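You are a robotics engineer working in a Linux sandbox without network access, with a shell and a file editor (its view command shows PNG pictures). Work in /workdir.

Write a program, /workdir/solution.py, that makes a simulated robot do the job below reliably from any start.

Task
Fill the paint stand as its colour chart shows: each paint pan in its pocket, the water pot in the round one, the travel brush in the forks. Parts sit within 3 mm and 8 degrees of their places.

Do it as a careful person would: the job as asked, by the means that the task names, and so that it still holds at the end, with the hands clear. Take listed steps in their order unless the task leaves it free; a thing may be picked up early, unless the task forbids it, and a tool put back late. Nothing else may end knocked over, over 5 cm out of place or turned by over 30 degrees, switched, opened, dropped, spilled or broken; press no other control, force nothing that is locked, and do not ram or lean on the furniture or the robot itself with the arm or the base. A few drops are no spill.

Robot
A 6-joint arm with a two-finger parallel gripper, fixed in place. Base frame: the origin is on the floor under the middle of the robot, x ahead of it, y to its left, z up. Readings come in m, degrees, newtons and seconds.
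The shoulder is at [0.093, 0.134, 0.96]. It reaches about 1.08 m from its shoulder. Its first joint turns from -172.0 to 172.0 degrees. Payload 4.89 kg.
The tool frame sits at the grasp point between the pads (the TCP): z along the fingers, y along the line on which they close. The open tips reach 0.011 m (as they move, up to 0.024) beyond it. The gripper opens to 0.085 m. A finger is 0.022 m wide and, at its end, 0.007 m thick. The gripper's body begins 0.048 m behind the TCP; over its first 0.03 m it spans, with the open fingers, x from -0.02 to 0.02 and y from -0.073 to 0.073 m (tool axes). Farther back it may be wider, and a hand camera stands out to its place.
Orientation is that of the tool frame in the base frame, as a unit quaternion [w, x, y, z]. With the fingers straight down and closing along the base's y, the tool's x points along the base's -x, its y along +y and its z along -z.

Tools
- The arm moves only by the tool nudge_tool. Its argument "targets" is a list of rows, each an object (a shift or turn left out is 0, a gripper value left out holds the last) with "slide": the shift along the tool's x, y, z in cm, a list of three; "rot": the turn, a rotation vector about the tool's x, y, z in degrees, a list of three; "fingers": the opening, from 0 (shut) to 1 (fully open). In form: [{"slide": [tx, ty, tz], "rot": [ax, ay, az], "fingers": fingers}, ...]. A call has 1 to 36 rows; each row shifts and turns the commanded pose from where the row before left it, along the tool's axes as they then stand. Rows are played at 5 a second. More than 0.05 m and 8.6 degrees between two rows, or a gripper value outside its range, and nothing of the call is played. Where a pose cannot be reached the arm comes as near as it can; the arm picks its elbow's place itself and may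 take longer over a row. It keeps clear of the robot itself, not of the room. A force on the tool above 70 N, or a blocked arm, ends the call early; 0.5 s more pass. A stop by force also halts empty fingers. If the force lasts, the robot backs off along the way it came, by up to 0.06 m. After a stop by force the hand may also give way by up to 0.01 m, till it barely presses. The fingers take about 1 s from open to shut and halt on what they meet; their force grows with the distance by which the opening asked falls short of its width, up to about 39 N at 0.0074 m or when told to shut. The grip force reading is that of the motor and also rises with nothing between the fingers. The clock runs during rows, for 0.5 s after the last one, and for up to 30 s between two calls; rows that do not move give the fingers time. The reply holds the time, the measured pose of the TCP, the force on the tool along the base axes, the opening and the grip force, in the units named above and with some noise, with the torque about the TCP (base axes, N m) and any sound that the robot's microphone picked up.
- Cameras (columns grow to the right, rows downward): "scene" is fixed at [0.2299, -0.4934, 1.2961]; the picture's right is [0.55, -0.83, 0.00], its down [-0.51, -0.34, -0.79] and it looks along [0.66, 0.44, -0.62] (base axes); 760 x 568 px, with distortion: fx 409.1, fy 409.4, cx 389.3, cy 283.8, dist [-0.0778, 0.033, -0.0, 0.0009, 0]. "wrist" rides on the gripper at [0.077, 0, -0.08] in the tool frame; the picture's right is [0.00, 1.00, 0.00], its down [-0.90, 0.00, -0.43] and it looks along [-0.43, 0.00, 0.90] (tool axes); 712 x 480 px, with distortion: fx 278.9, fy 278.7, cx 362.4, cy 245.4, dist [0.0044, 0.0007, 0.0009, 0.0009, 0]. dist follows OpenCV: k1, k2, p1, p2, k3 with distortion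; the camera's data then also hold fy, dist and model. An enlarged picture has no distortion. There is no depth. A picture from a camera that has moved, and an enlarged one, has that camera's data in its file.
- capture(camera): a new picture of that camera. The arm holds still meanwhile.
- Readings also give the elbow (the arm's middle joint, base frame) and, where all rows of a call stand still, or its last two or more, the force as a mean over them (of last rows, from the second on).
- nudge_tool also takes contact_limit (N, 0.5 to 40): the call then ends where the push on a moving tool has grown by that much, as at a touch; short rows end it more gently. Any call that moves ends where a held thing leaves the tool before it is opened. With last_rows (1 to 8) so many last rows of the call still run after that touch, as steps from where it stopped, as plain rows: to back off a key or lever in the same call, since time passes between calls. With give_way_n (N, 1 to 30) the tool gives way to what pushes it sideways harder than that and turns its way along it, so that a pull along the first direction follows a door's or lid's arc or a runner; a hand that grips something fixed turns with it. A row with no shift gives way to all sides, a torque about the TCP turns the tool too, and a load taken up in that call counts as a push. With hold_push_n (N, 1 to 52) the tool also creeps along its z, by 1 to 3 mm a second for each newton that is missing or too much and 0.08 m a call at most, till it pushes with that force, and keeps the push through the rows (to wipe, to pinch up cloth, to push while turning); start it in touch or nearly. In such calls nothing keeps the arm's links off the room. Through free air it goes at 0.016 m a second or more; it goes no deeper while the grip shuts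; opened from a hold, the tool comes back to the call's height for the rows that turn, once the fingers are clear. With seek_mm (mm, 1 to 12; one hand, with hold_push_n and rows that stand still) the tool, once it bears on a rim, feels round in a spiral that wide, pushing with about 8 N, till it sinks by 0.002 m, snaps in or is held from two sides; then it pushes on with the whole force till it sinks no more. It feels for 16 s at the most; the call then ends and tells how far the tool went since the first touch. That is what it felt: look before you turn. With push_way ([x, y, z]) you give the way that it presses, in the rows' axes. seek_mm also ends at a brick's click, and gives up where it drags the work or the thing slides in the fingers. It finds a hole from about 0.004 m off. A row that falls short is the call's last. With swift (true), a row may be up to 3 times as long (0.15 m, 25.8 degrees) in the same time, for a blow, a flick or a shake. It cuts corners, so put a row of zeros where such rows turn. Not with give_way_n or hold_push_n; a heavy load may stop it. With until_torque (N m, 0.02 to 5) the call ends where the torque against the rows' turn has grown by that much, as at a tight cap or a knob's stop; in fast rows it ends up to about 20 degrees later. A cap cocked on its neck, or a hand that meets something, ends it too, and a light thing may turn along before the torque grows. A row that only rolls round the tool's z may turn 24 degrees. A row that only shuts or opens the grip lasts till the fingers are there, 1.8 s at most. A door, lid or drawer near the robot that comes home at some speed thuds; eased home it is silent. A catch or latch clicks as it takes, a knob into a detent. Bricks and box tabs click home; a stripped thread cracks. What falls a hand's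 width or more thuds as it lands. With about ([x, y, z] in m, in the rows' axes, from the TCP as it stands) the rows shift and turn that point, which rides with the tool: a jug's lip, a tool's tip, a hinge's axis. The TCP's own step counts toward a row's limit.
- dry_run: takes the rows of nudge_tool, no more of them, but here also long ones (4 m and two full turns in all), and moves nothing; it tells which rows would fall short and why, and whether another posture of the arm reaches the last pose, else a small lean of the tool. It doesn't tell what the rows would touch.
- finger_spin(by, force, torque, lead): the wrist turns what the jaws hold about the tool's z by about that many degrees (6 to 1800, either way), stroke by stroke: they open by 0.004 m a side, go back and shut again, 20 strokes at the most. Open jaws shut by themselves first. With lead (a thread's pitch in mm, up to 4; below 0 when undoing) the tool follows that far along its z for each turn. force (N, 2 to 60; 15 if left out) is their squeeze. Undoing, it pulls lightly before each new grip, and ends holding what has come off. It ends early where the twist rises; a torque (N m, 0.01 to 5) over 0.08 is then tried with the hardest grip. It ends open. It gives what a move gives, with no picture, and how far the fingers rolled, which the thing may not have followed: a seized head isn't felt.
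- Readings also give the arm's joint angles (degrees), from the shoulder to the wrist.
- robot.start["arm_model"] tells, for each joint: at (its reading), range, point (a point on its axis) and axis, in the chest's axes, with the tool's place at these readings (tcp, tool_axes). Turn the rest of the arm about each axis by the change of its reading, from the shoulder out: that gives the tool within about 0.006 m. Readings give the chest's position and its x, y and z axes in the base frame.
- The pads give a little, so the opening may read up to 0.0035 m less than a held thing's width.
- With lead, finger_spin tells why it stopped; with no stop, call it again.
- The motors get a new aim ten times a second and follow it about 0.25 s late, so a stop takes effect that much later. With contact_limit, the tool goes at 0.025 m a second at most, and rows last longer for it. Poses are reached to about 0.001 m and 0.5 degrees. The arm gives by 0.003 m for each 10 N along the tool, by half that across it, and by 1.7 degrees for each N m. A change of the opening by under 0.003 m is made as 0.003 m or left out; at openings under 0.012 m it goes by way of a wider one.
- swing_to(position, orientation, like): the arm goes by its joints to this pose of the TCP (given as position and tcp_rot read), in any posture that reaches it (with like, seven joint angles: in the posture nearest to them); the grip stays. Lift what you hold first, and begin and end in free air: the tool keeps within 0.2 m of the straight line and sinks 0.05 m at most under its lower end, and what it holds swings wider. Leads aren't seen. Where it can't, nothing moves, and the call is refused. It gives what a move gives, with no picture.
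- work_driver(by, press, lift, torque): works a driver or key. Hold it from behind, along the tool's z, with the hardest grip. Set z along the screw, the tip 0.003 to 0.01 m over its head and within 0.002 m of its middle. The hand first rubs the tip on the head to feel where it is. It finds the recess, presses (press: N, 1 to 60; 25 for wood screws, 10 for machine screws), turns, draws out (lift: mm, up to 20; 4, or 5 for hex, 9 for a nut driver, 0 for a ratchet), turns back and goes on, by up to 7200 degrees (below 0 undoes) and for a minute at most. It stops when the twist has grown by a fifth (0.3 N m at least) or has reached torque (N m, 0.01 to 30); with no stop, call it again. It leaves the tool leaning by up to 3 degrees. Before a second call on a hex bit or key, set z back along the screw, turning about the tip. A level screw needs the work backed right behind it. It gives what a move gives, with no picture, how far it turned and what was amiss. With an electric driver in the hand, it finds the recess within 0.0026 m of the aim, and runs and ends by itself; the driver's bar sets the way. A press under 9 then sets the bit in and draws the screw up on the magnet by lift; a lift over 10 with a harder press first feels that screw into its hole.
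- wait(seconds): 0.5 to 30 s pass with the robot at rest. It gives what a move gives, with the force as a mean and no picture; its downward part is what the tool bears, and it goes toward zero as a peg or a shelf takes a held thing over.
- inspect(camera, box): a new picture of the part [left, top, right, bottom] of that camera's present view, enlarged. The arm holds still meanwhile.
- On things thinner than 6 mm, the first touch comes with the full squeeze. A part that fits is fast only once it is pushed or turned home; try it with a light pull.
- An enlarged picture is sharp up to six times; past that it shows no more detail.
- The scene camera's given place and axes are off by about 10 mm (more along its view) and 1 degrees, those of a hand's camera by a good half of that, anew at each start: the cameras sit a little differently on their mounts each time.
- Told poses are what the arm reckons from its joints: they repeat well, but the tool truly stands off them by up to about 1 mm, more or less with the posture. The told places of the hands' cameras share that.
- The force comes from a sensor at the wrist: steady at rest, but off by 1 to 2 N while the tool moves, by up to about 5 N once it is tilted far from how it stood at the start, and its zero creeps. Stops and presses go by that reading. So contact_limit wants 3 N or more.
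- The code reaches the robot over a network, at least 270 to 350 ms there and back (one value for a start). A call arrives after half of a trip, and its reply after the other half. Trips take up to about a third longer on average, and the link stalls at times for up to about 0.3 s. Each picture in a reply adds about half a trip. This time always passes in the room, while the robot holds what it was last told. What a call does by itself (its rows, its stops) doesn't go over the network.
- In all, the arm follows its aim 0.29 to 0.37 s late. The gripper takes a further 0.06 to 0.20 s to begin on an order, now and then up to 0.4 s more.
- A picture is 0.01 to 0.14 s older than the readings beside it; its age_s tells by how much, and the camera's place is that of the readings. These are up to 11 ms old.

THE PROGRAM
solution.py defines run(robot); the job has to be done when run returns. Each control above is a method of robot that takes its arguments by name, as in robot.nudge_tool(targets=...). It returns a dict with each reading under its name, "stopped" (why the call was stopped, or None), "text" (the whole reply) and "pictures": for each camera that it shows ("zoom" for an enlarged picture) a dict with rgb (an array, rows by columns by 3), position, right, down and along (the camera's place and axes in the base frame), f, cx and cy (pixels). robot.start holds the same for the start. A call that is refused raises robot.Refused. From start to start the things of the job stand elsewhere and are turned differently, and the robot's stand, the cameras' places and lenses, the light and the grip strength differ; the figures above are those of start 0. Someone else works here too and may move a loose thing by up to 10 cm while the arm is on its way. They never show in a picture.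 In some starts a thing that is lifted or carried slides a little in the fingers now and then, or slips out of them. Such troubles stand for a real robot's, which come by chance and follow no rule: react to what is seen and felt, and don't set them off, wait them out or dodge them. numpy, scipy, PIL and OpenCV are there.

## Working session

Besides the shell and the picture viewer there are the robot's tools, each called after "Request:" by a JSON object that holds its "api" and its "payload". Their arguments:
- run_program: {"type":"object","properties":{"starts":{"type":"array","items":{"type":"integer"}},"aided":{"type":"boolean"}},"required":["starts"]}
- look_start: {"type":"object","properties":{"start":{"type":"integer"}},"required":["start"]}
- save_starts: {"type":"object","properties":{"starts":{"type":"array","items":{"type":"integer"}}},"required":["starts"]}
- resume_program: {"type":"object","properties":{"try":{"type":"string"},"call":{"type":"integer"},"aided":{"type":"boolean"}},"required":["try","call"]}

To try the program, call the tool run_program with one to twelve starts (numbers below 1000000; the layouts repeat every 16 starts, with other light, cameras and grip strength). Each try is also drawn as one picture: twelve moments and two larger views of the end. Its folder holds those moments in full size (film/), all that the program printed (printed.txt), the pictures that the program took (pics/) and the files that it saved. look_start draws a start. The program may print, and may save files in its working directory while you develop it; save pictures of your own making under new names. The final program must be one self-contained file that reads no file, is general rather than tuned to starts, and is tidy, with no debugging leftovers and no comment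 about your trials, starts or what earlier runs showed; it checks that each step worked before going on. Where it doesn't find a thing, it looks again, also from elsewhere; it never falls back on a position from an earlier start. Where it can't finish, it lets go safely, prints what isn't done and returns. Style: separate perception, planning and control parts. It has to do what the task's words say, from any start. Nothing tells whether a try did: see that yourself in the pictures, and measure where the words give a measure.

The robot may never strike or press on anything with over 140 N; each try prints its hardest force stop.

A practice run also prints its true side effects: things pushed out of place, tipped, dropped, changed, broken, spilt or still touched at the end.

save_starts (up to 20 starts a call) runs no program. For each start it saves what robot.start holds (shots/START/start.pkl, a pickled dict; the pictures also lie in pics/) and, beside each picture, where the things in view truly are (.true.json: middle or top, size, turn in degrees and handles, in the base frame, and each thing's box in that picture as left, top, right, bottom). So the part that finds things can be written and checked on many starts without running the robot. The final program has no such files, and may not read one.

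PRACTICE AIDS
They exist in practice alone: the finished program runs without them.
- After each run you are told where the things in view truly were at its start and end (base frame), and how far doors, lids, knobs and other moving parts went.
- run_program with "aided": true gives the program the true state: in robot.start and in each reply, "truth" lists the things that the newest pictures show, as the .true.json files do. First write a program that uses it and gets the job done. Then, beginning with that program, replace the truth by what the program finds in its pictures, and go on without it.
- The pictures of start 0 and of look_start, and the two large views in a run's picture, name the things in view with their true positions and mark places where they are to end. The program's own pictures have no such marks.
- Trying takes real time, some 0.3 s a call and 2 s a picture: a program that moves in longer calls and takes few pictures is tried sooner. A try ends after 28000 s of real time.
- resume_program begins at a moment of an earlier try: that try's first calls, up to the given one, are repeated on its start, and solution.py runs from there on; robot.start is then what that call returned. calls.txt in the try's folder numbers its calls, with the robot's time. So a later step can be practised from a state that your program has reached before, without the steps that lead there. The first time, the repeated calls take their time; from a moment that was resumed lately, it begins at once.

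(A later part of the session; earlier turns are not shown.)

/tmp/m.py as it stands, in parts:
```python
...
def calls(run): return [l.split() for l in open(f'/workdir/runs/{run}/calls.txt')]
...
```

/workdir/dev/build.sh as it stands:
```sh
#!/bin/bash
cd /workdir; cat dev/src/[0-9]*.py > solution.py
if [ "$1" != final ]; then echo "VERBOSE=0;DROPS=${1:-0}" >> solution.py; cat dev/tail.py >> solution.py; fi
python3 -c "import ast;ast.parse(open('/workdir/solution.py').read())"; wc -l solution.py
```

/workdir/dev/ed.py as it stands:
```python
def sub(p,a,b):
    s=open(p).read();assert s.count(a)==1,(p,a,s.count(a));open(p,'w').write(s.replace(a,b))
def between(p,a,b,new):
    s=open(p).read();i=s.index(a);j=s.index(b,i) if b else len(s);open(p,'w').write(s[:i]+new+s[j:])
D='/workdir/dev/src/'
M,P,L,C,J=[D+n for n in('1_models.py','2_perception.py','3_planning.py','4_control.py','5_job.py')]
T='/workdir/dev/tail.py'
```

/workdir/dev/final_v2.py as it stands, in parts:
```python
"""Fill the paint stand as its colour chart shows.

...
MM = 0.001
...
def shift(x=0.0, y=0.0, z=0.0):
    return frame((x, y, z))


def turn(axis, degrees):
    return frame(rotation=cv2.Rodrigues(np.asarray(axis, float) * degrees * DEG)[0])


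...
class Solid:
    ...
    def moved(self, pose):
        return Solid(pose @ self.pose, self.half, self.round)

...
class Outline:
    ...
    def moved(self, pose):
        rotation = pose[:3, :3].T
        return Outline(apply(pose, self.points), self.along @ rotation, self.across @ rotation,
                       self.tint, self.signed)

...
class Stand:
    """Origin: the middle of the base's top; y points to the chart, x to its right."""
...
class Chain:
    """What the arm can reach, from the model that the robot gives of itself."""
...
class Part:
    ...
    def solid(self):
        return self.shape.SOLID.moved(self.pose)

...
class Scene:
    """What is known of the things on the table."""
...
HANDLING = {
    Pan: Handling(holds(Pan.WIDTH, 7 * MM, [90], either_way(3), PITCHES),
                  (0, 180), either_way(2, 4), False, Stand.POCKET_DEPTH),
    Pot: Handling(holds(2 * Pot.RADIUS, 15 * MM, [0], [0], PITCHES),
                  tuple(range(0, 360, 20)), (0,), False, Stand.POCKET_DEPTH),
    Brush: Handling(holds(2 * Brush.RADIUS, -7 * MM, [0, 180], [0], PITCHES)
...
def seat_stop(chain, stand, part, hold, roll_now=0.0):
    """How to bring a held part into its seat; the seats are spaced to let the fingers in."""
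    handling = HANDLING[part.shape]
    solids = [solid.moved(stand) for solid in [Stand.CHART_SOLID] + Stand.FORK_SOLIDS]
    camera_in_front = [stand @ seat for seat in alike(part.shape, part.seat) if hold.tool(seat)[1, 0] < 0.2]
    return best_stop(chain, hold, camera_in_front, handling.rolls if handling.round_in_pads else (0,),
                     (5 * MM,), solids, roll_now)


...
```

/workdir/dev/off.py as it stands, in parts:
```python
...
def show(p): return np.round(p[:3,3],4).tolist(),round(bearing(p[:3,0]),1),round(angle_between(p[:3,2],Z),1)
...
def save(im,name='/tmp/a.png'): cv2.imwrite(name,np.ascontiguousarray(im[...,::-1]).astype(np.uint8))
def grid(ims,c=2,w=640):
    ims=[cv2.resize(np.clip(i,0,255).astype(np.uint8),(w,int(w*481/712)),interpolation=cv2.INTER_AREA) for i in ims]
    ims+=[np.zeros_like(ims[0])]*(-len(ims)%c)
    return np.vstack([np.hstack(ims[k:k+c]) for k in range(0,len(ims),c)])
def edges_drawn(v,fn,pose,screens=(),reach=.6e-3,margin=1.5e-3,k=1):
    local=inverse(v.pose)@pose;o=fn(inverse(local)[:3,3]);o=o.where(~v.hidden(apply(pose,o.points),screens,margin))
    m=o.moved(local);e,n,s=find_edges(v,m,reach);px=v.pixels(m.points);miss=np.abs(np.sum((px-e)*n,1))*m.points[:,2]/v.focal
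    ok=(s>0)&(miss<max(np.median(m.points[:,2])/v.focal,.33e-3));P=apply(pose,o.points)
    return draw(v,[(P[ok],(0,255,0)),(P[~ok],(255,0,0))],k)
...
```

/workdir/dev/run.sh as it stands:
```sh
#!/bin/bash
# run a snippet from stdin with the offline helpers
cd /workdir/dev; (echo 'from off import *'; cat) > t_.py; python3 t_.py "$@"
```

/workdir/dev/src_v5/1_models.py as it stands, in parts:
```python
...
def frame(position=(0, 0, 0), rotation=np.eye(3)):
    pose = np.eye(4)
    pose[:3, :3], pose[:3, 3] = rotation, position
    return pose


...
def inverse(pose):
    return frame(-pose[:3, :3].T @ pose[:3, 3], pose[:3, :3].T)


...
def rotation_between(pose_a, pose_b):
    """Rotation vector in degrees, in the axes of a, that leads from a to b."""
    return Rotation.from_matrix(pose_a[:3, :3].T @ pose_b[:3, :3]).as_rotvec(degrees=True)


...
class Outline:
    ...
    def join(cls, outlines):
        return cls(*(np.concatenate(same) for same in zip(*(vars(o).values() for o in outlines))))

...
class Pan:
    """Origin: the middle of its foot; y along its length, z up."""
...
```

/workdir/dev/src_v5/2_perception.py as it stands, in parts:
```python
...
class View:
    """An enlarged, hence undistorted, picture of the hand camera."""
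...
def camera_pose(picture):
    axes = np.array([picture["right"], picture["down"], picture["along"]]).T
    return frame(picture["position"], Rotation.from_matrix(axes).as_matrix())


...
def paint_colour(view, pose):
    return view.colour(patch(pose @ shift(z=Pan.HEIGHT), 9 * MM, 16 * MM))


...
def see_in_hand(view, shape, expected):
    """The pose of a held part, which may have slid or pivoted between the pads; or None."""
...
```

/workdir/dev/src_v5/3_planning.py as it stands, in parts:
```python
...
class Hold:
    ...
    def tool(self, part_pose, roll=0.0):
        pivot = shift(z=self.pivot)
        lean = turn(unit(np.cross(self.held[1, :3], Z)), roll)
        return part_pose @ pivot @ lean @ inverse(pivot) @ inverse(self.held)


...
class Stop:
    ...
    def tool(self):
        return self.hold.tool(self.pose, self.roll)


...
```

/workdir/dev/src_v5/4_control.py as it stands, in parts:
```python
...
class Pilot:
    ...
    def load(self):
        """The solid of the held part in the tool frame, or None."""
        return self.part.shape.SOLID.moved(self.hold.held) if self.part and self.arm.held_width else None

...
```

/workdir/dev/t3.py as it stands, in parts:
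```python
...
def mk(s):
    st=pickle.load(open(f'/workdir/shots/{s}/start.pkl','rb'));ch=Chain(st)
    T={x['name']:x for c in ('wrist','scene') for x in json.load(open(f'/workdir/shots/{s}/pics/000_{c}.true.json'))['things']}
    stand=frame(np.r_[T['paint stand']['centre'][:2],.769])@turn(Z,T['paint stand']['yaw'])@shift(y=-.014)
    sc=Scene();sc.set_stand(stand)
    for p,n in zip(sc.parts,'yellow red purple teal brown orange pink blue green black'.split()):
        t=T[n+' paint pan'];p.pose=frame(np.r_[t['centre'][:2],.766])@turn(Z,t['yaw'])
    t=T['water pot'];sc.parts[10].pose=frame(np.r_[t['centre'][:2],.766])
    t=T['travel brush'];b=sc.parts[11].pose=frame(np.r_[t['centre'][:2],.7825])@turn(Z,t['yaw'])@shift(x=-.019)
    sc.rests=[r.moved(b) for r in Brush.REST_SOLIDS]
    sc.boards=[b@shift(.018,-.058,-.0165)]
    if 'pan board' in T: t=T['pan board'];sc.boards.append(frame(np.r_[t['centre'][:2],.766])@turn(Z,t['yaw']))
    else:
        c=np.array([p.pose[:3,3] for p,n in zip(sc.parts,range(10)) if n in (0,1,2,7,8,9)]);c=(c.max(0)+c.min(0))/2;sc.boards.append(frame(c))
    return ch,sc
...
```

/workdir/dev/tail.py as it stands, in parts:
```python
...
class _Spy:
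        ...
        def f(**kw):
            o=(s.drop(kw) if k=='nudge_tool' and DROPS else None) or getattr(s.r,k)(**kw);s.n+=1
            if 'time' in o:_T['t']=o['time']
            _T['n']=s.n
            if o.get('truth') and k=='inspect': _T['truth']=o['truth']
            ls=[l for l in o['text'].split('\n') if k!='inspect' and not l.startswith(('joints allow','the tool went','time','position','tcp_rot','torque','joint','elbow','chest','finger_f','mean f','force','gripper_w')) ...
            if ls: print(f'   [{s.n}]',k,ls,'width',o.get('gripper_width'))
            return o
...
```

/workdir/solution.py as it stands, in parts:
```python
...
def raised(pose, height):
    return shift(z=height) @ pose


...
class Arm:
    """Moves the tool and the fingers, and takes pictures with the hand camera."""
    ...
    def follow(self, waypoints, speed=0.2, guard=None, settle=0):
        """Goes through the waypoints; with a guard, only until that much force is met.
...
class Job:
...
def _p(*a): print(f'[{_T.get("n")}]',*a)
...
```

```bash
cd /workdir; cat runs/026_start513/pics/002_zoom.json; echo; dev/run.sh <<'E'
d='/workdir/runs/026_start513/pics/'
P=sorted(glob.glob(d+'*_zoom.png'))
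def pic(f):
    j=json.load(open(f[:-4]+'.json'));j['rgb']=cv2.imread(f)[...,::-1];return j
L,view,scene=load('028_start513')
mount=inverse(L[5]['tool'])@L[5]['told'];err=L[10]['err']
print('err',show(err))
def V(k,op=.0185):
    p=pic(P[k]);return View(p,camera_pose(p)@inverse(mount),op,err,view(20).cast)
h=[e['notes'][0] for e in L if e['notes'] and e['notes'][0][0]=='hand' and e['notes'][0][1]=='Pan']
idx=[i for i,e in enumerate(L) if e['notes'] and e['notes'][0][0]=='hand' and e['notes'][0][1]=='Pan']
print([np.round((inverse(L[i]['tool'])@L[i]['notes'][0][2])[:3,3]*1e3,1).tolist() for i in idx])
held0=inverse(L[idx[-1]]['tool'])@L[idx[-1]]['notes'][0][2];op=L[idx[-1]]['opening']
held=held0;ims=[]
for k in (79,81,83,85,87,91):
    v=V(k,op)
    if k==91: held=held0
    r=see_in_hand(v,Pan,v.tool@held)
    if r is not None: held=inverse(v.tool)@r
    print(k,r is not None,np.round((held[:3,3]-held0[:3,3])*1e3,2),np.round(rotation_between(frame(rotation=held0[:3,:3]),frame(rotation=held[:3,:3])),1),'tool',show(v.tool), np.round(v.tool[:3,2],3))
    ims.append(edges_drawn(v,partial(Pan.held_outline,paint_colour(v,v.tool@held)),v.tool@held,margin=0))
save(grid(ims,3,600))
E
```

```text
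{"position": [0.6657, -0.0203, 1.1899], "right": [0.2506, 0.9681, 0.0025], "down": [0.8733, -0.2272, 0.4309], "along": [0.4177, -0.1057, -0.9024], "f": 280.3, "cx": 363.3, "cy": 246.4, "age_s": 0.044}
err ([0.0009, 0.0017, -0.0103], np.float64(0.0), np.float64(0.4))
[[0.4, -0.0, 31.8], [0.4, 0.0, 31.8], [0.4, 0.0, 31.8], [0.4, 0.0, 31.8], [0.4, -0.0, 31.8], [0.0, 0.0, 31.4], [-0.0, -0.0, 31.4], [-0.0, 0.0, 31.4], [0.0, -0.0, 31.4], [0.0, -0.0, 31.4], [-0.5, 0.4, 29.4]]
79 True [ 0.84 -0.11 -3.87] [-1.4  0.   0.1] tool ([0.7387, -0.1458, 0.811], np.float64(179.7), np.float64(179.7)) [-0.005 -0.    -1.   ]
81 True [ 0.86 -0.14 -3.9 ] [-1.4  0.   0. ] tool ([0.7397, -0.1471, 0.8058], np.float64(179.7), np.float64(178.7)) [-0.021  0.006 -1.   ]
83 True [ 0.95 -0.11 -4.09] [-0.4  0.1  0. ] tool ([0.7385, -0.1454, 0.8036], np.float64(179.5), np.float64(178.4)) [-0.027  0.007 -1.   ]
85 True [ 0.95 -0.12 -4.06] [-0.4  0.1 -0.1] tool ([0.7365, -0.1465, 0.8061], np.float64(179.8), np.float64(179.8)) [-0.004 -0.002 -1.   ]
87 True [ 1.   -0.13 -4.36] [ 0.2  0.1 -0.1] tool ([0.7353, -0.1457, 0.8035], np.float64(179.8), np.float64(179.7)) [-0.004  0.003 -1.   ]
91 True [ 1.42 -0.12  2.09] [-0.4  0.   0. ] tool ([0.737, -0.1436, 0.8113], np.float64(179.5), np.float64(179.5)) [-0.007  0.006 -1.   ]
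```

View /tmp/a.png

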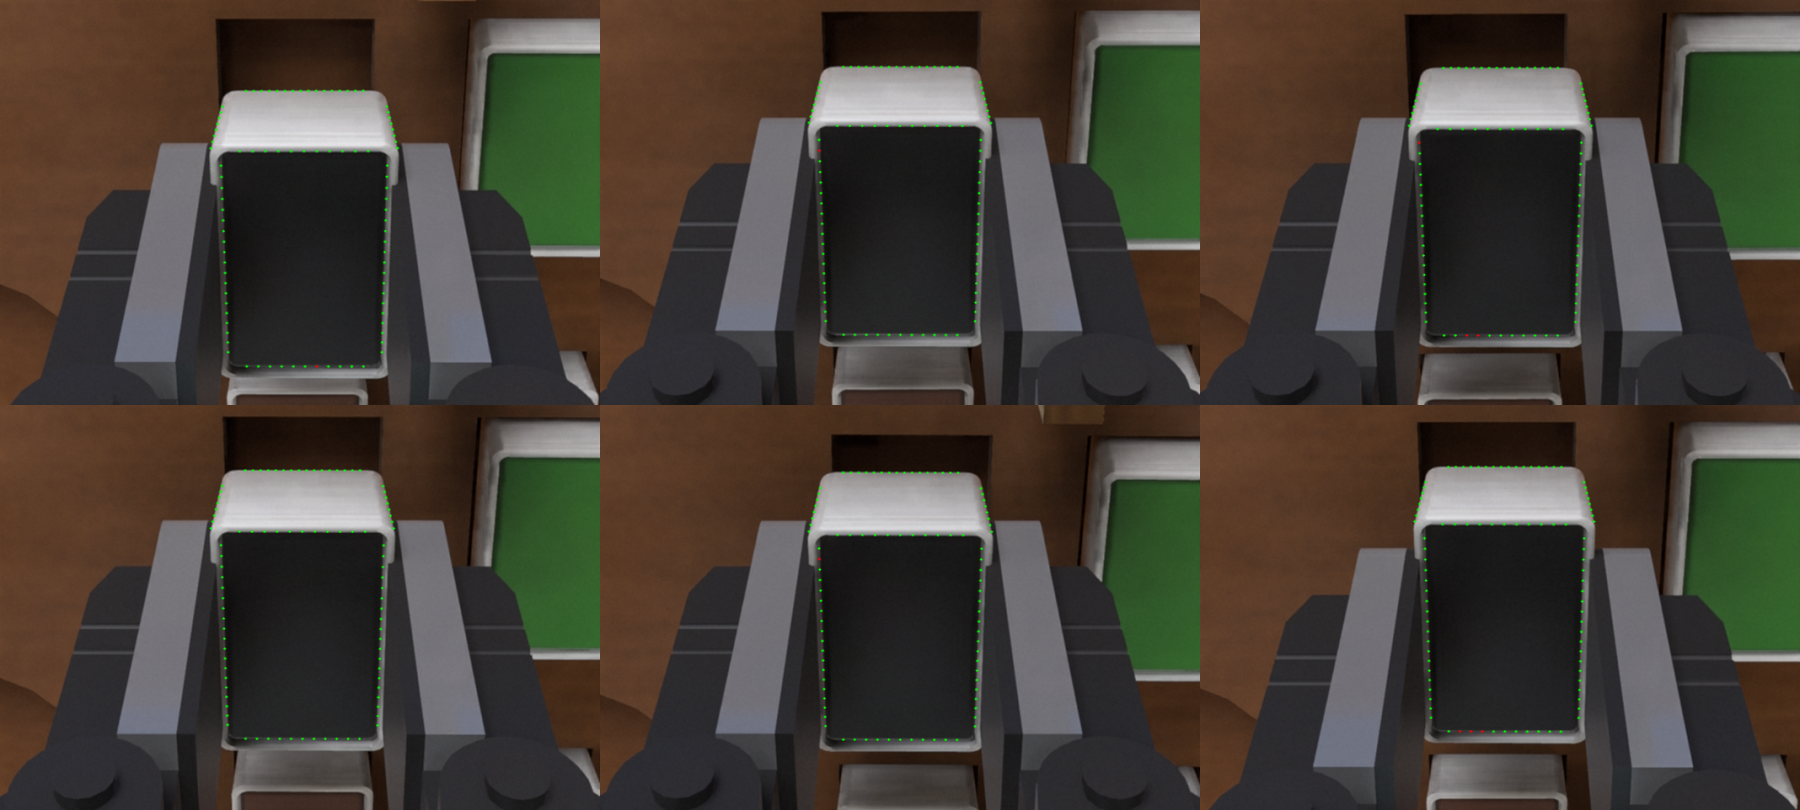

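```bash
cd /workdir; dev/run.sh <<'E'
d='/workdir/runs/026_start513/pics/'
P=sorted(glob.glob(d+'*_zoom.png'))
L,view,scene=load('028_start513')
mount=inverse(L[5]['tool'])@L[5]['told']
C=[l.split() for l in open('/workdir/runs/026_start513/calls.txt')]
s=''.join('I' if c[3]=='inspect' else '.' for c in C)
import re
for m in re.finditer(r'I(?=\.\.\.\.I\.II)',s):
    k=s[:m.start()].count('I');j=json.load(open(P[k][:-4]+'.json'));t=camera_pose(j)@inverse(mount)
    print(k,show(t))
print('--- 028')
for i,e in enumerate(L):
    if e['scene'] and e['scene']['parts'][9]['pose'] is not None and i>60: print(i,show(e['scene']['parts'][9]['pose']),round(e['scene']['table'],4),show(e['tool'])[0])
E
grep -n -A8 'pan 5 of the front' runs/028_start513/log.txt | head -30
```

```text
9 ([0.8187, 0.1975, 0.829], np.float64(-171.8), np.float64(176.9))
14 ([0.7261, 0.1367, 0.8316], np.float64(-95.7), np.float64(176.7))
35 ([0.7136, 0.0907, 0.8315], np.float64(143.2), np.float64(177.1))
40 ([0.7713, -0.2901, 0.8322], np.float64(-165.0), np.float64(176.9))
47 ([0.7684, -0.3457, 0.8321], np.float64(175.0), np.float64(177.2))
52 ([0.7697, -0.3976, 0.831], np.float64(79.9), np.float64(179.6))
57 ([0.7133, -0.2929, 0.8313], np.float64(170.2), np.float64(179.9))
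62 ([0.7639, 0.1849, 0.8308], np.float64(-164.5), np.float64(179.9))
72 ([0.7898, 0.1824, 0.8312], np.float64(-153.9), np.float64(179.8))
77 ([0.7734, 0.1048, 0.8314], np.float64(-96.6), np.float64(179.9))
89 ([0.7421, -0.2877, 0.8306], np.float64(179.4), np.float64(179.5))
94 ([0.7118, -0.3886, 0.8386], np.float64(160.0), np.float64(179.6))
99 ([0.8291, -0.3251, 0.8339], np.float64(-89.8), np.float64(179.5))
--- 028
61 ([0.7738, 0.1051, 0.7651], np.float64(173.1), np.float64(0.0)) 0.7491 [0.7386, -0.0239, 0.8283]
62 ([0.7738, 0.1051, 0.7651], np.float64(173.1), np.float64(0.0)) 0.7491 [0.7144, -0.2932, 0.832]
63 ([0.7738, 0.1051, 0.7651], np.float64(173.1), np.float64(0.0)) 0.7491 [0.6951, -0.0543, 0.8353]
64 ([0.7738, 0.1051, 0.7651], np.float64(173.1), np.float64(0.0)) 0.7491 [0.7394, -0.0544, 0.8114]
65 ([0.7738, 0.1051, 0.7651], np.float64(173.1), np.float64(0.0)) 0.7491 [0.7394, -0.0544, 0.8114]
66 ([0.7738, 0.1051, 0.7651], np.float64(173.1), np.float64(0.0)) 0.7491 [0.7393, -0.0552, 0.8296]
67 ([0.7738, 0.1051, 0.7651], np.float64(173.1), np.float64(0.0)) 0.7491 [0.7643, 0.1848, 0.8312]
68 ([0.7738, 0.1051, 0.7651], np.float64(173.1), np.float64(0.0)) 0.7491 [0.6947, -0.0859, 0.838]
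69 ([0.7738, 0.1051, 0.7651], np.float64(173.1), np.float64(0.0)) 0.7491 [0.738, -0.0846, 0.8113]
70 ([0.7738, 0.1051, 0.7651], np.float64(173.1), np.float64(0.0)) 0.7491 [0.738, -0.0846, 0.8112]
71 ([0.7738, 0.1051, 0.7651], np.float64(173.1), np.float64(0.0)) 0.7491 [0.7398, -0.0854, 0.8305]
72 ([0.7738, 0.1051, 0.7651], np.float64(173.1), np.float64(0.0)) 0.7491 [0.819, 0.0913, 0.8305]
73 ([0.7732, 0.1062, 0.7651], np.float64(173.1), np.float64(0.0)) 0.7491 [0.6924, -0.1161, 0.8363]
74 ([0.7732, 0.1062, 0.7651], np.float64(173.1), np.float64(0.0)) 0.7491 [0.7397, -0.1161, 0.8117]
75 ([0.7732, 0.1062, 0.7651], np.float64(173.1), np.float64(0.0)) 0.7491 [0.7397, -0.1161, 0.8117]
76 ([0.7732, 0.1062, 0.7651], np.float64(173.1), np.float64(0.0)) 0.7491 [0.7393, -0.1161, 0.8289]
77 ([0.7732, 0.1062, 0.7651], np.float64(173.1), np.float64(0.0)) 0.7491 [0.7725, 0.1059, 0.8328]
84 ([0.7385, -0.1468, 0.7641], np.float64(-90.7), np.float64(0.1)) 0.7491 [0.7127, -0.3887, 0.8381]
85 ([0.7385, -0.1468, 0.7641], np.float64(-90.7), np.float64(0.1)) 0.7491 [0.7356, -0.195, 0.8424]
86 ([0.7386, -0.1467, 0.7641], np.float64(-90.7), np.float64(0.1)) 0.7491 [0.78, -0.1944, 0.8181]
87 ([0.7386, -0.1467, 0.7641], np.float64(-90.7), np.float64(0.1)) 0.7491 [0.78, -0.1944, 0.8181]
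88 ([0.7382, -0.1466, 0.7644], np.float64(-90.7), np.float64(0.1)) 0.7491 [0.7796, -0.1955, 0.8372]
89 ([0.7381, -0.1468, 0.7643], np.float64(-90.7), np.float64(0.2)) 0.7491 [0.8283, -0.3248, 0.8345]
90 ([0.7381, -0.1468, 0.7643], np.float64(-90.7), np.float64(0.2)) 0.7491 [0.6562, -0.1006, 0.8463]
91 ([0.7383, -0.1471, 0.7641], np.float64(-90.7), np.float64(0.3)) 0.7491 [0.7011, -0.1012, 0.8223]
92 ([0.7383, -0.1471, 0.7641], np.float64(-90.7), np.float64(0.3)) 0.7491 [0.7012, -0.1012, 0.8223]
93 ([0.7385, -0.1475, 0.7642], np.float64(-90.7), np.float64(0.3)) 0.7491 [0.7022, -0.1006, 0.8369]
94 ([0.7383, -0.1471, 0.7642], np.float64(-90.8), np.float64(0.4)) 0.7491 [0.671, -0.0834, 0.9397]
95 ([0.7382, -0.1468, 0.7638], np.float64(-90.5), np.float64(0.4)) 0.7491 [0.8487, -0.0306, 0.9339]
101:[240] t=604.7 pan 5 of the front row [773.2, 106.2, 765.1] yaw 173.1 tilt 0.0 direct True hold 19/0.0 roll 0 open 29 cost 0.2
102:[243] t=611.7 pan 5 of the front row [773.2, 106.2, 765.1] yaw 173.1 tilt 0.0 direct True hold 19/0.0 roll 0 open 29 cost 0.1
103-[248]   v78 track locate_stand True sup 0.91 seen 0.30 [0.03, 0.59, -0.03] [-0.02, 0.01, 0.01]
104-[250]   v79 in hand [-0.5, 0.44, -1.98] [-0.1, 0.4, -0.0]
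105-[251]   v80 track locate_stand True sup 0.90 seen 0.32 [0.12, -0.79, 0.01] [-0.08, -0.03, -0.01]
106-[253]   v81 in hand [-0.01, 0.01, -0.01] [-0.1, -0.1, 0.0]
107-[254]   v82 track locate_stand True sup 0.88 seen 0.31 [0.05, 0.46, 0.04] [-0.04, -0.03, 0.01]
108-[256]   left -0.07 - 0 [-0.5, 0.2, -0.4] True
109-[259]   v83 track place True sup 0.88 seen 0.36 [-0.24, -0.27, 0.1] [0.04, -0.01, -0.01]
110:[259]   v83 sits pan 5 of the front row [0.0, 0.1, 0.0] 0.4 True sup 0.92 seen 1.00
111-[259] t=643.7 the water pot [711.4, -388.5, 765.1] yaw 0.0 tilt 0.0 direct True hold 36/0.0 roll 0 open 46 cost 0.0
112-[262] t=649.3 the water pot [712.5, -387.9, 765.1] yaw 0.0 tilt 0.0 direct True hold 36/0.0 roll 0 open 46 cost 0.0
113-[267]   v85 track locate_stand True sup 0.89 seen 0.62 [-0.08, 0.07, -0.02] [0.01, -0.01, 0.02]
114-[269]   v86 in hand [-0.28, 0.49, 0.34] [-0.1, 0.0, 0.0]
115-[270]   v87 track locate_stand True sup 0.91 seen 0.55 [-0.11, -0.39, 0.25] [-0.06, 0.0, -0.03]
116-[272]   left -0.39 - 0 [1.0, -0.8, 0.7] True
117-[275]   v88 track place True sup 0.84 seen 0.37 [0.17, -0.08, -0.02] [-0.07, 0.07, 0.01]
118-[275]   v88 sits the water pot [-0.0, -0.3, 0.0] 0.0 True sup 0.78 seen 1.00
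```

```bash
cd /workdir/dev; cat > /tmp/e.py <<'E'
from ed import *
sub(L,'''    """How to bring a held part into its seat; the seats are spaced to let the fingers in."""
    handling = HANDLING[part.shape]
    solids = [solid.moved(stand) for solid in [Stand.CHART_SOLID] + Stand.FORK_SOLIDS]
''','''    """How to bring a held part into its seat, or None.

    The seats are spaced to let the fingers in, and their tips may all but touch the base."""
    handling, base = HANDLING[part.shape], Stand.BASE_SOLID.moved(shift(z=-3 * MM))
    solids = [solid.moved(stand) for solid in [base, Stand.CHART_SOLID] + Stand.FORK_SOLIDS]
''')
E
PYTHONPATH=. python3 /tmp/e.py; cd ..; dev/run.sh <<'E'
import types,glob,pickle,time
old=types.ModuleType('O');sys.modules['O']=old;exec(open('/workdir/dev/final_v2.py').read(),old.__dict__)
diff=0;n=0;T=[0,0]
for s in (0,1,4,5,10,12):
    st=pickle.load(open(f'/workdir/shots/{s}/start.pkl','rb'))
    t=[x for x in json.load(open(f'/workdir/shots/{s}/pics/000_scene.true.json'))['things'] if x['name']=='paint stand'][0]
    stand=frame((*t['centre'][:2],.769))@turn(Z,t['yaw'])@shift(y=-.014)
    ch,cho=Chain(st),old.Chain(st)
    for p,po in zip(Scene().parts,old.Scene().parts):
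        for h,ho in zip(HANDLING[p.shape].direct,old.HANDLING[po.shape].direct):
            t0=time.process_time();a=seat_stop(ch,stand,p,h);t1=time.process_time();b=old.seat_stop(cho,stand,po,ho);T[0]+=t1-t0;T[1]+=time.process_time()-t1;n+=1
            if (a is None)!=(b is None) or (a and abs(a.cost-b.cost)>.3): diff+=1;print(s,p.name,h.cost,a and a.cost,b and b.cost)
print(n,diff,T)
p=Scene().parts[9];h=HANDLING[Pan].direct[0]
stand=frame((.757,-.113,.769))@turn(Z,-90)
for deeper in (0,1,2,3,3.5,4.5,6):
    a=seat_stop(ch,stand,p,replace(h,held=shift(z=-deeper*MM)@h.held));print(deeper,a and round(a.cost,2))
E
```

```text
1818 0 [3.6085057690000015, 3.158142349000006]
0 0.08
1 0.4
2 1.6
3 2.8
3.5 3.4
4.5 None
6 None
```

```bash
cd /workdir; dev/build.sh 0; cat >> solution.py <<'E'
_g=Arm.grasp
def _g2(arm,width):
    if not _T.get('low'):
        _T['low']=1;arm.follow([raised(arm.pose,-.0055)],speed=.01,guard=5,settle=1);_p('! TEST low grip')
    return _g(arm,width)
Arm.grasp=_g2
_fit=Job.fit
def _fit2(job,part):
    if sum(p.seated for p in job.scene.parts)>=2: raise Exception('test over')
    _fit(job,part)
Job.fit=_fit2
E
```

```text
2321 solution.py
```

Request:
{"api": "run_program", "payload": {"starts": [513,409]}}

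```text
start 513: the program ran to its end; ended at 169 s after 67 calls; force stops 0; side effects: none; picture: runs/029_start513/film.png
truly, at the start (base frame, m): paint stand middle [0.771, -0.113, 0.813], turned -90.0 degrees; yellow paint pan middle [0.82, 0.197, 0.772], turned -82.0 degrees; orange paint pan middle [0.768, -0.399, 0.772], turned -10.0 degrees; red paint pan middle [0.727, 0.138, 0.772], turned 174.0 degrees; pink paint pan middle [0.714, -0.293, 0.772], turned -100.0 degrees; purple paint pan middle [0.82, 0.145, 0.772], turned -105.0 degrees; blue paint pan middle [0.765, 0.183, 0.772], turned 105.0 degrees; teal paint pan middle [0.774, -0.291, 0.772], turned -75.0 degrees; green paint pan middle [0.818, 0.091, 0.772], turned -65.0 degrees; brown paint pan middle [0.77, -0.347, 0.772], turned -95.0 degrees; black paint pan middle [0.774, 0.105, 0.772], turned -7.0 degrees; water pot middle [0.712, -0.389, 0.782], turned -90.0 degrees; travel brush middle [0.828, -0.346, 0.782], turned -90.0 degrees
truly, at the end (base frame, m): paint stand middle [0.771, -0.113, 0.813], turned -90.0 degrees; yellow paint pan middle [0.791, -0.025, 0.77], turned -90.0 degrees; orange paint pan middle [0.768, -0.399, 0.772], turned -10.0 degrees; red paint pan middle [0.791, -0.056, 0.77], turned 90.0 degrees; pink paint pan middle [0.714, -0.293, 0.772], turned -100.0 degrees; purple paint pan middle [0.82, 0.145, 0.772], turned -105.0 degrees; blue paint pan middle [0.765, 0.183, 0.772], turned 105.0 degrees; teal paint pan middle [0.774, -0.291, 0.772], turned -75.0 degrees; green paint pan middle [0.818, 0.091, 0.772], turned -65.0 degrees; brown paint pan middle [0.77, -0.347, 0.772], turned -95.0 degrees; black paint pan middle [0.774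, 0.105, 0.772], turned -7.0 degrees; water pot middle [0.712, -0.389, 0.782], turned -90.0 degrees; travel brush middle [0.828, -0.346, 0.782], turned -90.0 degrees; pan board middle [0.77, 0.145, 0.758], turned -90.0 degrees; axle bar middle [1.033, -0.12, 0.751], turned -80.0 degrees; hub disc middle [1.044, -0.079, 0.751], turned -132.0 degrees
CRASH
seated 2 real s 158 pics 23

start 409: the program ran to its end; ended at 164 s after 69 calls; force stops 0; side effects: none; picture: runs/029_start409/film.png
truly, at the start (base frame, m): paint stand middle [0.771, -0.055, 0.813], turned -176.0 degrees; yellow paint pan middle [0.82, 0.247, 0.772], turned -82.0 degrees; orange paint pan middle [0.758, -0.344, 0.772], turned -9.0 degrees; red paint pan middle [0.722, 0.141, 0.772], turned 5.0 degrees; pink paint pan middle [0.702, -0.24, 0.772], turned -99.0 degrees; purple paint pan middle [0.82, 0.195, 0.772], turned -105.0 degrees; blue paint pan middle [0.772, 0.196, 0.772], turned 1.0 degrees; teal paint pan middle [0.762, -0.236, 0.772], turned -74.0 degrees; green paint pan middle [0.818, 0.141, 0.772], turned -65.0 degrees; brown paint pan middle [0.759, -0.292, 0.772], turned -94.0 degrees; black paint pan middle [0.734, 0.23, 0.772], turned 153.0 degrees; water pot middle [0.702, -0.336, 0.782], turned -89.0 degrees; travel brush middle [0.818, -0.29, 0.782], turned -89.0 degrees; brush board middle [0.759, -0.29, 0.768], turned -89.0 degrees
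truly, at the end (base frame, m): paint stand middle [0.771, -0.055, 0.813], turned -176.0 degrees; yellow paint pan middle [0.861, -0.067, 0.77], turned -176.0 degrees; orange paint pan middle [0.758, -0.344, 0.772], turned -9.0 degrees; red paint pan middle [0.83, -0.07, 0.77], turned 4.0 degrees; pink paint pan middle [0.702, -0.24, 0.772], turned -99.0 degrees; purple paint pan middle [0.82, 0.195, 0.772], turned -105.0 degrees; blue paint pan middle [0.772, 0.196, 0.772], turned 1.0 degrees; teal paint pan middle [0.762, -0.236, 0.772], turned -74.0 degrees; green paint pan middle [0.818, 0.141, 0.772], turned -65.0 degrees; brown paint pan middle [0.759, -0.292, 0.772], turned -94.0 degrees; black paint pan middle [0.734, 0.23, 0.772], turned 153.0 degrees; water pot middle [0.702, -0.336, 0.782], turned -89.0 degrees; travel brush middle [0.818, -0.29, 0.782], turned -89.0 degrees; wood chip middle [0.978, -0.077, 0.751], turned -102.0 degrees; front bumper middle [0.993, -0.023, 0.751], turned -12.0 degrees; axle bar middle [1.033, -0.07, 0.751], turned -80.0 degrees
CRASH
seated 2 real s 156 pics 23
```

```bash
cd /workdir; cut -c1-170 runs/029_start409/log.txt | head -40; tail -2 runs/029_start409/log.txt; grep '!\|Setback\|Exception' runs/029_start513/log.txt
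```

```text
[14] calibrated [769.7, -40.6, 768.8] yaw -175.7 tilt 0.1 6 mount [5.2, 1.4, -14.3] [0.12, 0.26, 0.35]
[18] t=50.6 pan 1 of the back row [819.6, 246.7, 765.6] yaw 98.3 tilt 0.0 direct True hold 19/0.8 roll 0 open 29 cost 0.1
[21] t=60.7 pan 1 of the back row [820.0, 247.1, 765.6] yaw 98.1 tilt 0.0 direct True hold 19/0.8 roll 0 open 29 cost 0.1
[23] ! TEST low grip
[27]   v10 track locate_stand True sup 0.97 seen 0.60 [-0.1, -0.13, -0.09] [-0.03, 0.03, -0.04]
[29]   v11 in hand [-0.47, 0.04, -4.42] [0.0, 0.0, -0.1]
[30]   v12 track locate_stand True sup 0.99 seen 0.37 [-0.09, 0.17, 0.35] [0.04, 0.05, 0.04]
Setback with pan 1 of the back row: it cannot reach its place as it is held.
[36] ! set down [770.4, 142.4, 800.7] yaw 4.0 tilt 0.2 lean 3
[36] t=99.2 pan 1 of the back row [770.5, 141.1, 765.7] yaw 4.0 tilt 0.2 direct True hold 19/0.8 roll 0 open 24 cost 1.5
[39] t=102.3 pan 1 of the back row [770.5, 140.6, 765.6] yaw 4.1 tilt 0.0 direct True hold 19/0.8 roll 0 open 24 cost 1.5
[45]   v14 track locate_stand True sup 0.99 seen 0.60 [-0.05, -0.21, -0.03] [-0.02, -0.04, -0.01]
[47]   v15 in hand [0.95, 0.02, 0.36] [0.0, 0.1, -0.2]
[48]   v16 track locate_stand True sup 0.99 seen 0.36 [0.06, -0.07, -0.01] [-0.01, 0.03, -0.01]
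[50]   left -0.66 - 0 [-0.5, 0.2, 2.3] False
[53]   v17 track place True sup 0.98 seen 0.42 [0.03, 0.01, -0.03] [-0.01, 0.0, 0.03]
[53]   v17 sits pan 1 of the back row [-0.1, -0.5, 0.0] 0.3 True sup 1.00 seen 1.00
[53] t=130.0 pan 2 of the back row [721.5, 140.1, 765.6] yaw 5.1 tilt 0.0 direct True hold 19/0.8 roll 0 open 29 cost 0.0
[56] t=135.3 pan 2 of the back row [721.7, 140.1, 765.6] yaw 5.1 tilt 0.0 direct True hold 19/0.8 roll 0 open 29 cost 0.0
[61]   v19 track locate_stand True sup 0.99 seen 0.58 [0.01, 0.32, -0.12] [-0.0, -0.06, -0.05]
[63]   v20 in hand [0.69, -0.04, 0.34] [0.0, 0.3, -0.1]
[64]   v21 track locate_stand True sup 0.96 seen 0.45 [0.03, -0.09, 0.03] [0.03, 0.0, 0.05]
[66]   left -0.45 - 0 [-0.3, -0.5, 0.2] True
[69]   v22 track place True sup 0.99 seen 0.51 [-0.25, -0.03, 0.03] [0.02, 0.0, -0.0]
[69]   v22 sits pan 2 of the back row [-0.0, -0.2, -0.0] 0.1 True sup 1.00 seen 1.00
Traceback (most recent call last):
  File "solution.py", line 2317, in run
    try: _run(_Spy(robot))
         ~~~~^^^^^^^^^^^^^
  File "solution.py", line 2220, in run
    Job(robot).run()
    ~~~~~~~~~~~~~~^^
  File "solution.py", line 2211, in run
    self.fill()
    ~~~~~~~~~^^
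  File "solution.py", line 2194, in fill
    self.fit(part)
    ~~~~~~~~^^^^^^
  File "solution.py", line 2330, in _fit2
    if sum(p.seated for p in job.scene.parts)>=2: raise Exception('test over')
                                                  ^^^^^^^^^^^^^^^^^^^^^^^^^^^^
Exception: test over
[23] ! TEST low grip
Setback with pan 1 of the back row: it cannot reach its place as it is held.
[36] ! set down [712.4, 91.0, 800.5] yaw 89.8 tilt 0.2 lean 3
    if sum(p.seated for p in job.scene.parts)>=2: raise Exception('test over')
Exception: test over
```

```bash
cd /workdir; cp -r dev/src dev/src_v6; dev/build.sh final; cp solution.py dev/final_v3.py; diff dev/final_v2.py solution.py; awk 'length>120' solution.py | wc -l; tail -3 solution.py; md5sum solution.py
```

```text
2220 solution.py
1438,1440c1438,1442
<     """How to bring a held part into its seat; the seats are spaced to let the fingers in."""
<     handling = HANDLING[part.shape]
<     solids = [solid.moved(stand) for solid in [Stand.CHART_SOLID] + Stand.FORK_SOLIDS]
---
>     """How to bring a held part into its seat, or None.
> 
>     The seats are spaced to let the fingers in, and their tips may all but touch the base."""
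>     handling, base = HANDLING[part.shape], Stand.BASE_SOLID.moved(shift(z=-3 * MM))
>     solids = [solid.moved(stand) for solid in [base, Stand.CHART_SOLID] + Stand.FORK_SOLIDS]
1847c1849,1851
<         """Updates the poses of the loose parts of one shape that a view shows, and returns those parts."""
---
>         """Updates the poses of the loose parts of one shape that a view shows, and returns those parts.
> 
>         One view tells a height only roughly, so a sighting that rests on nothing does not replace a known pose."""
1856,1858c1860,1864
<             if mismatch[row, column] < MISMATCH and not parts[row].seated:
<                 scene.note_part(parts[row], sightings[column].pose)
<                 seen.append(parts[row])
---
>             part, pose = parts[row], sightings[column].pose
>             credible = part.pose is None or scene.lies_level(replace(part, pose=pose))
>             if mismatch[row, column] < MISMATCH and credible and not part.seated:
>                 scene.note_part(part, pose)
>                 seen.append(part)
0

def run(robot):
    Job(robot).run()
2357461860e80be32e6e30fc3dca37fc  solution.py
```

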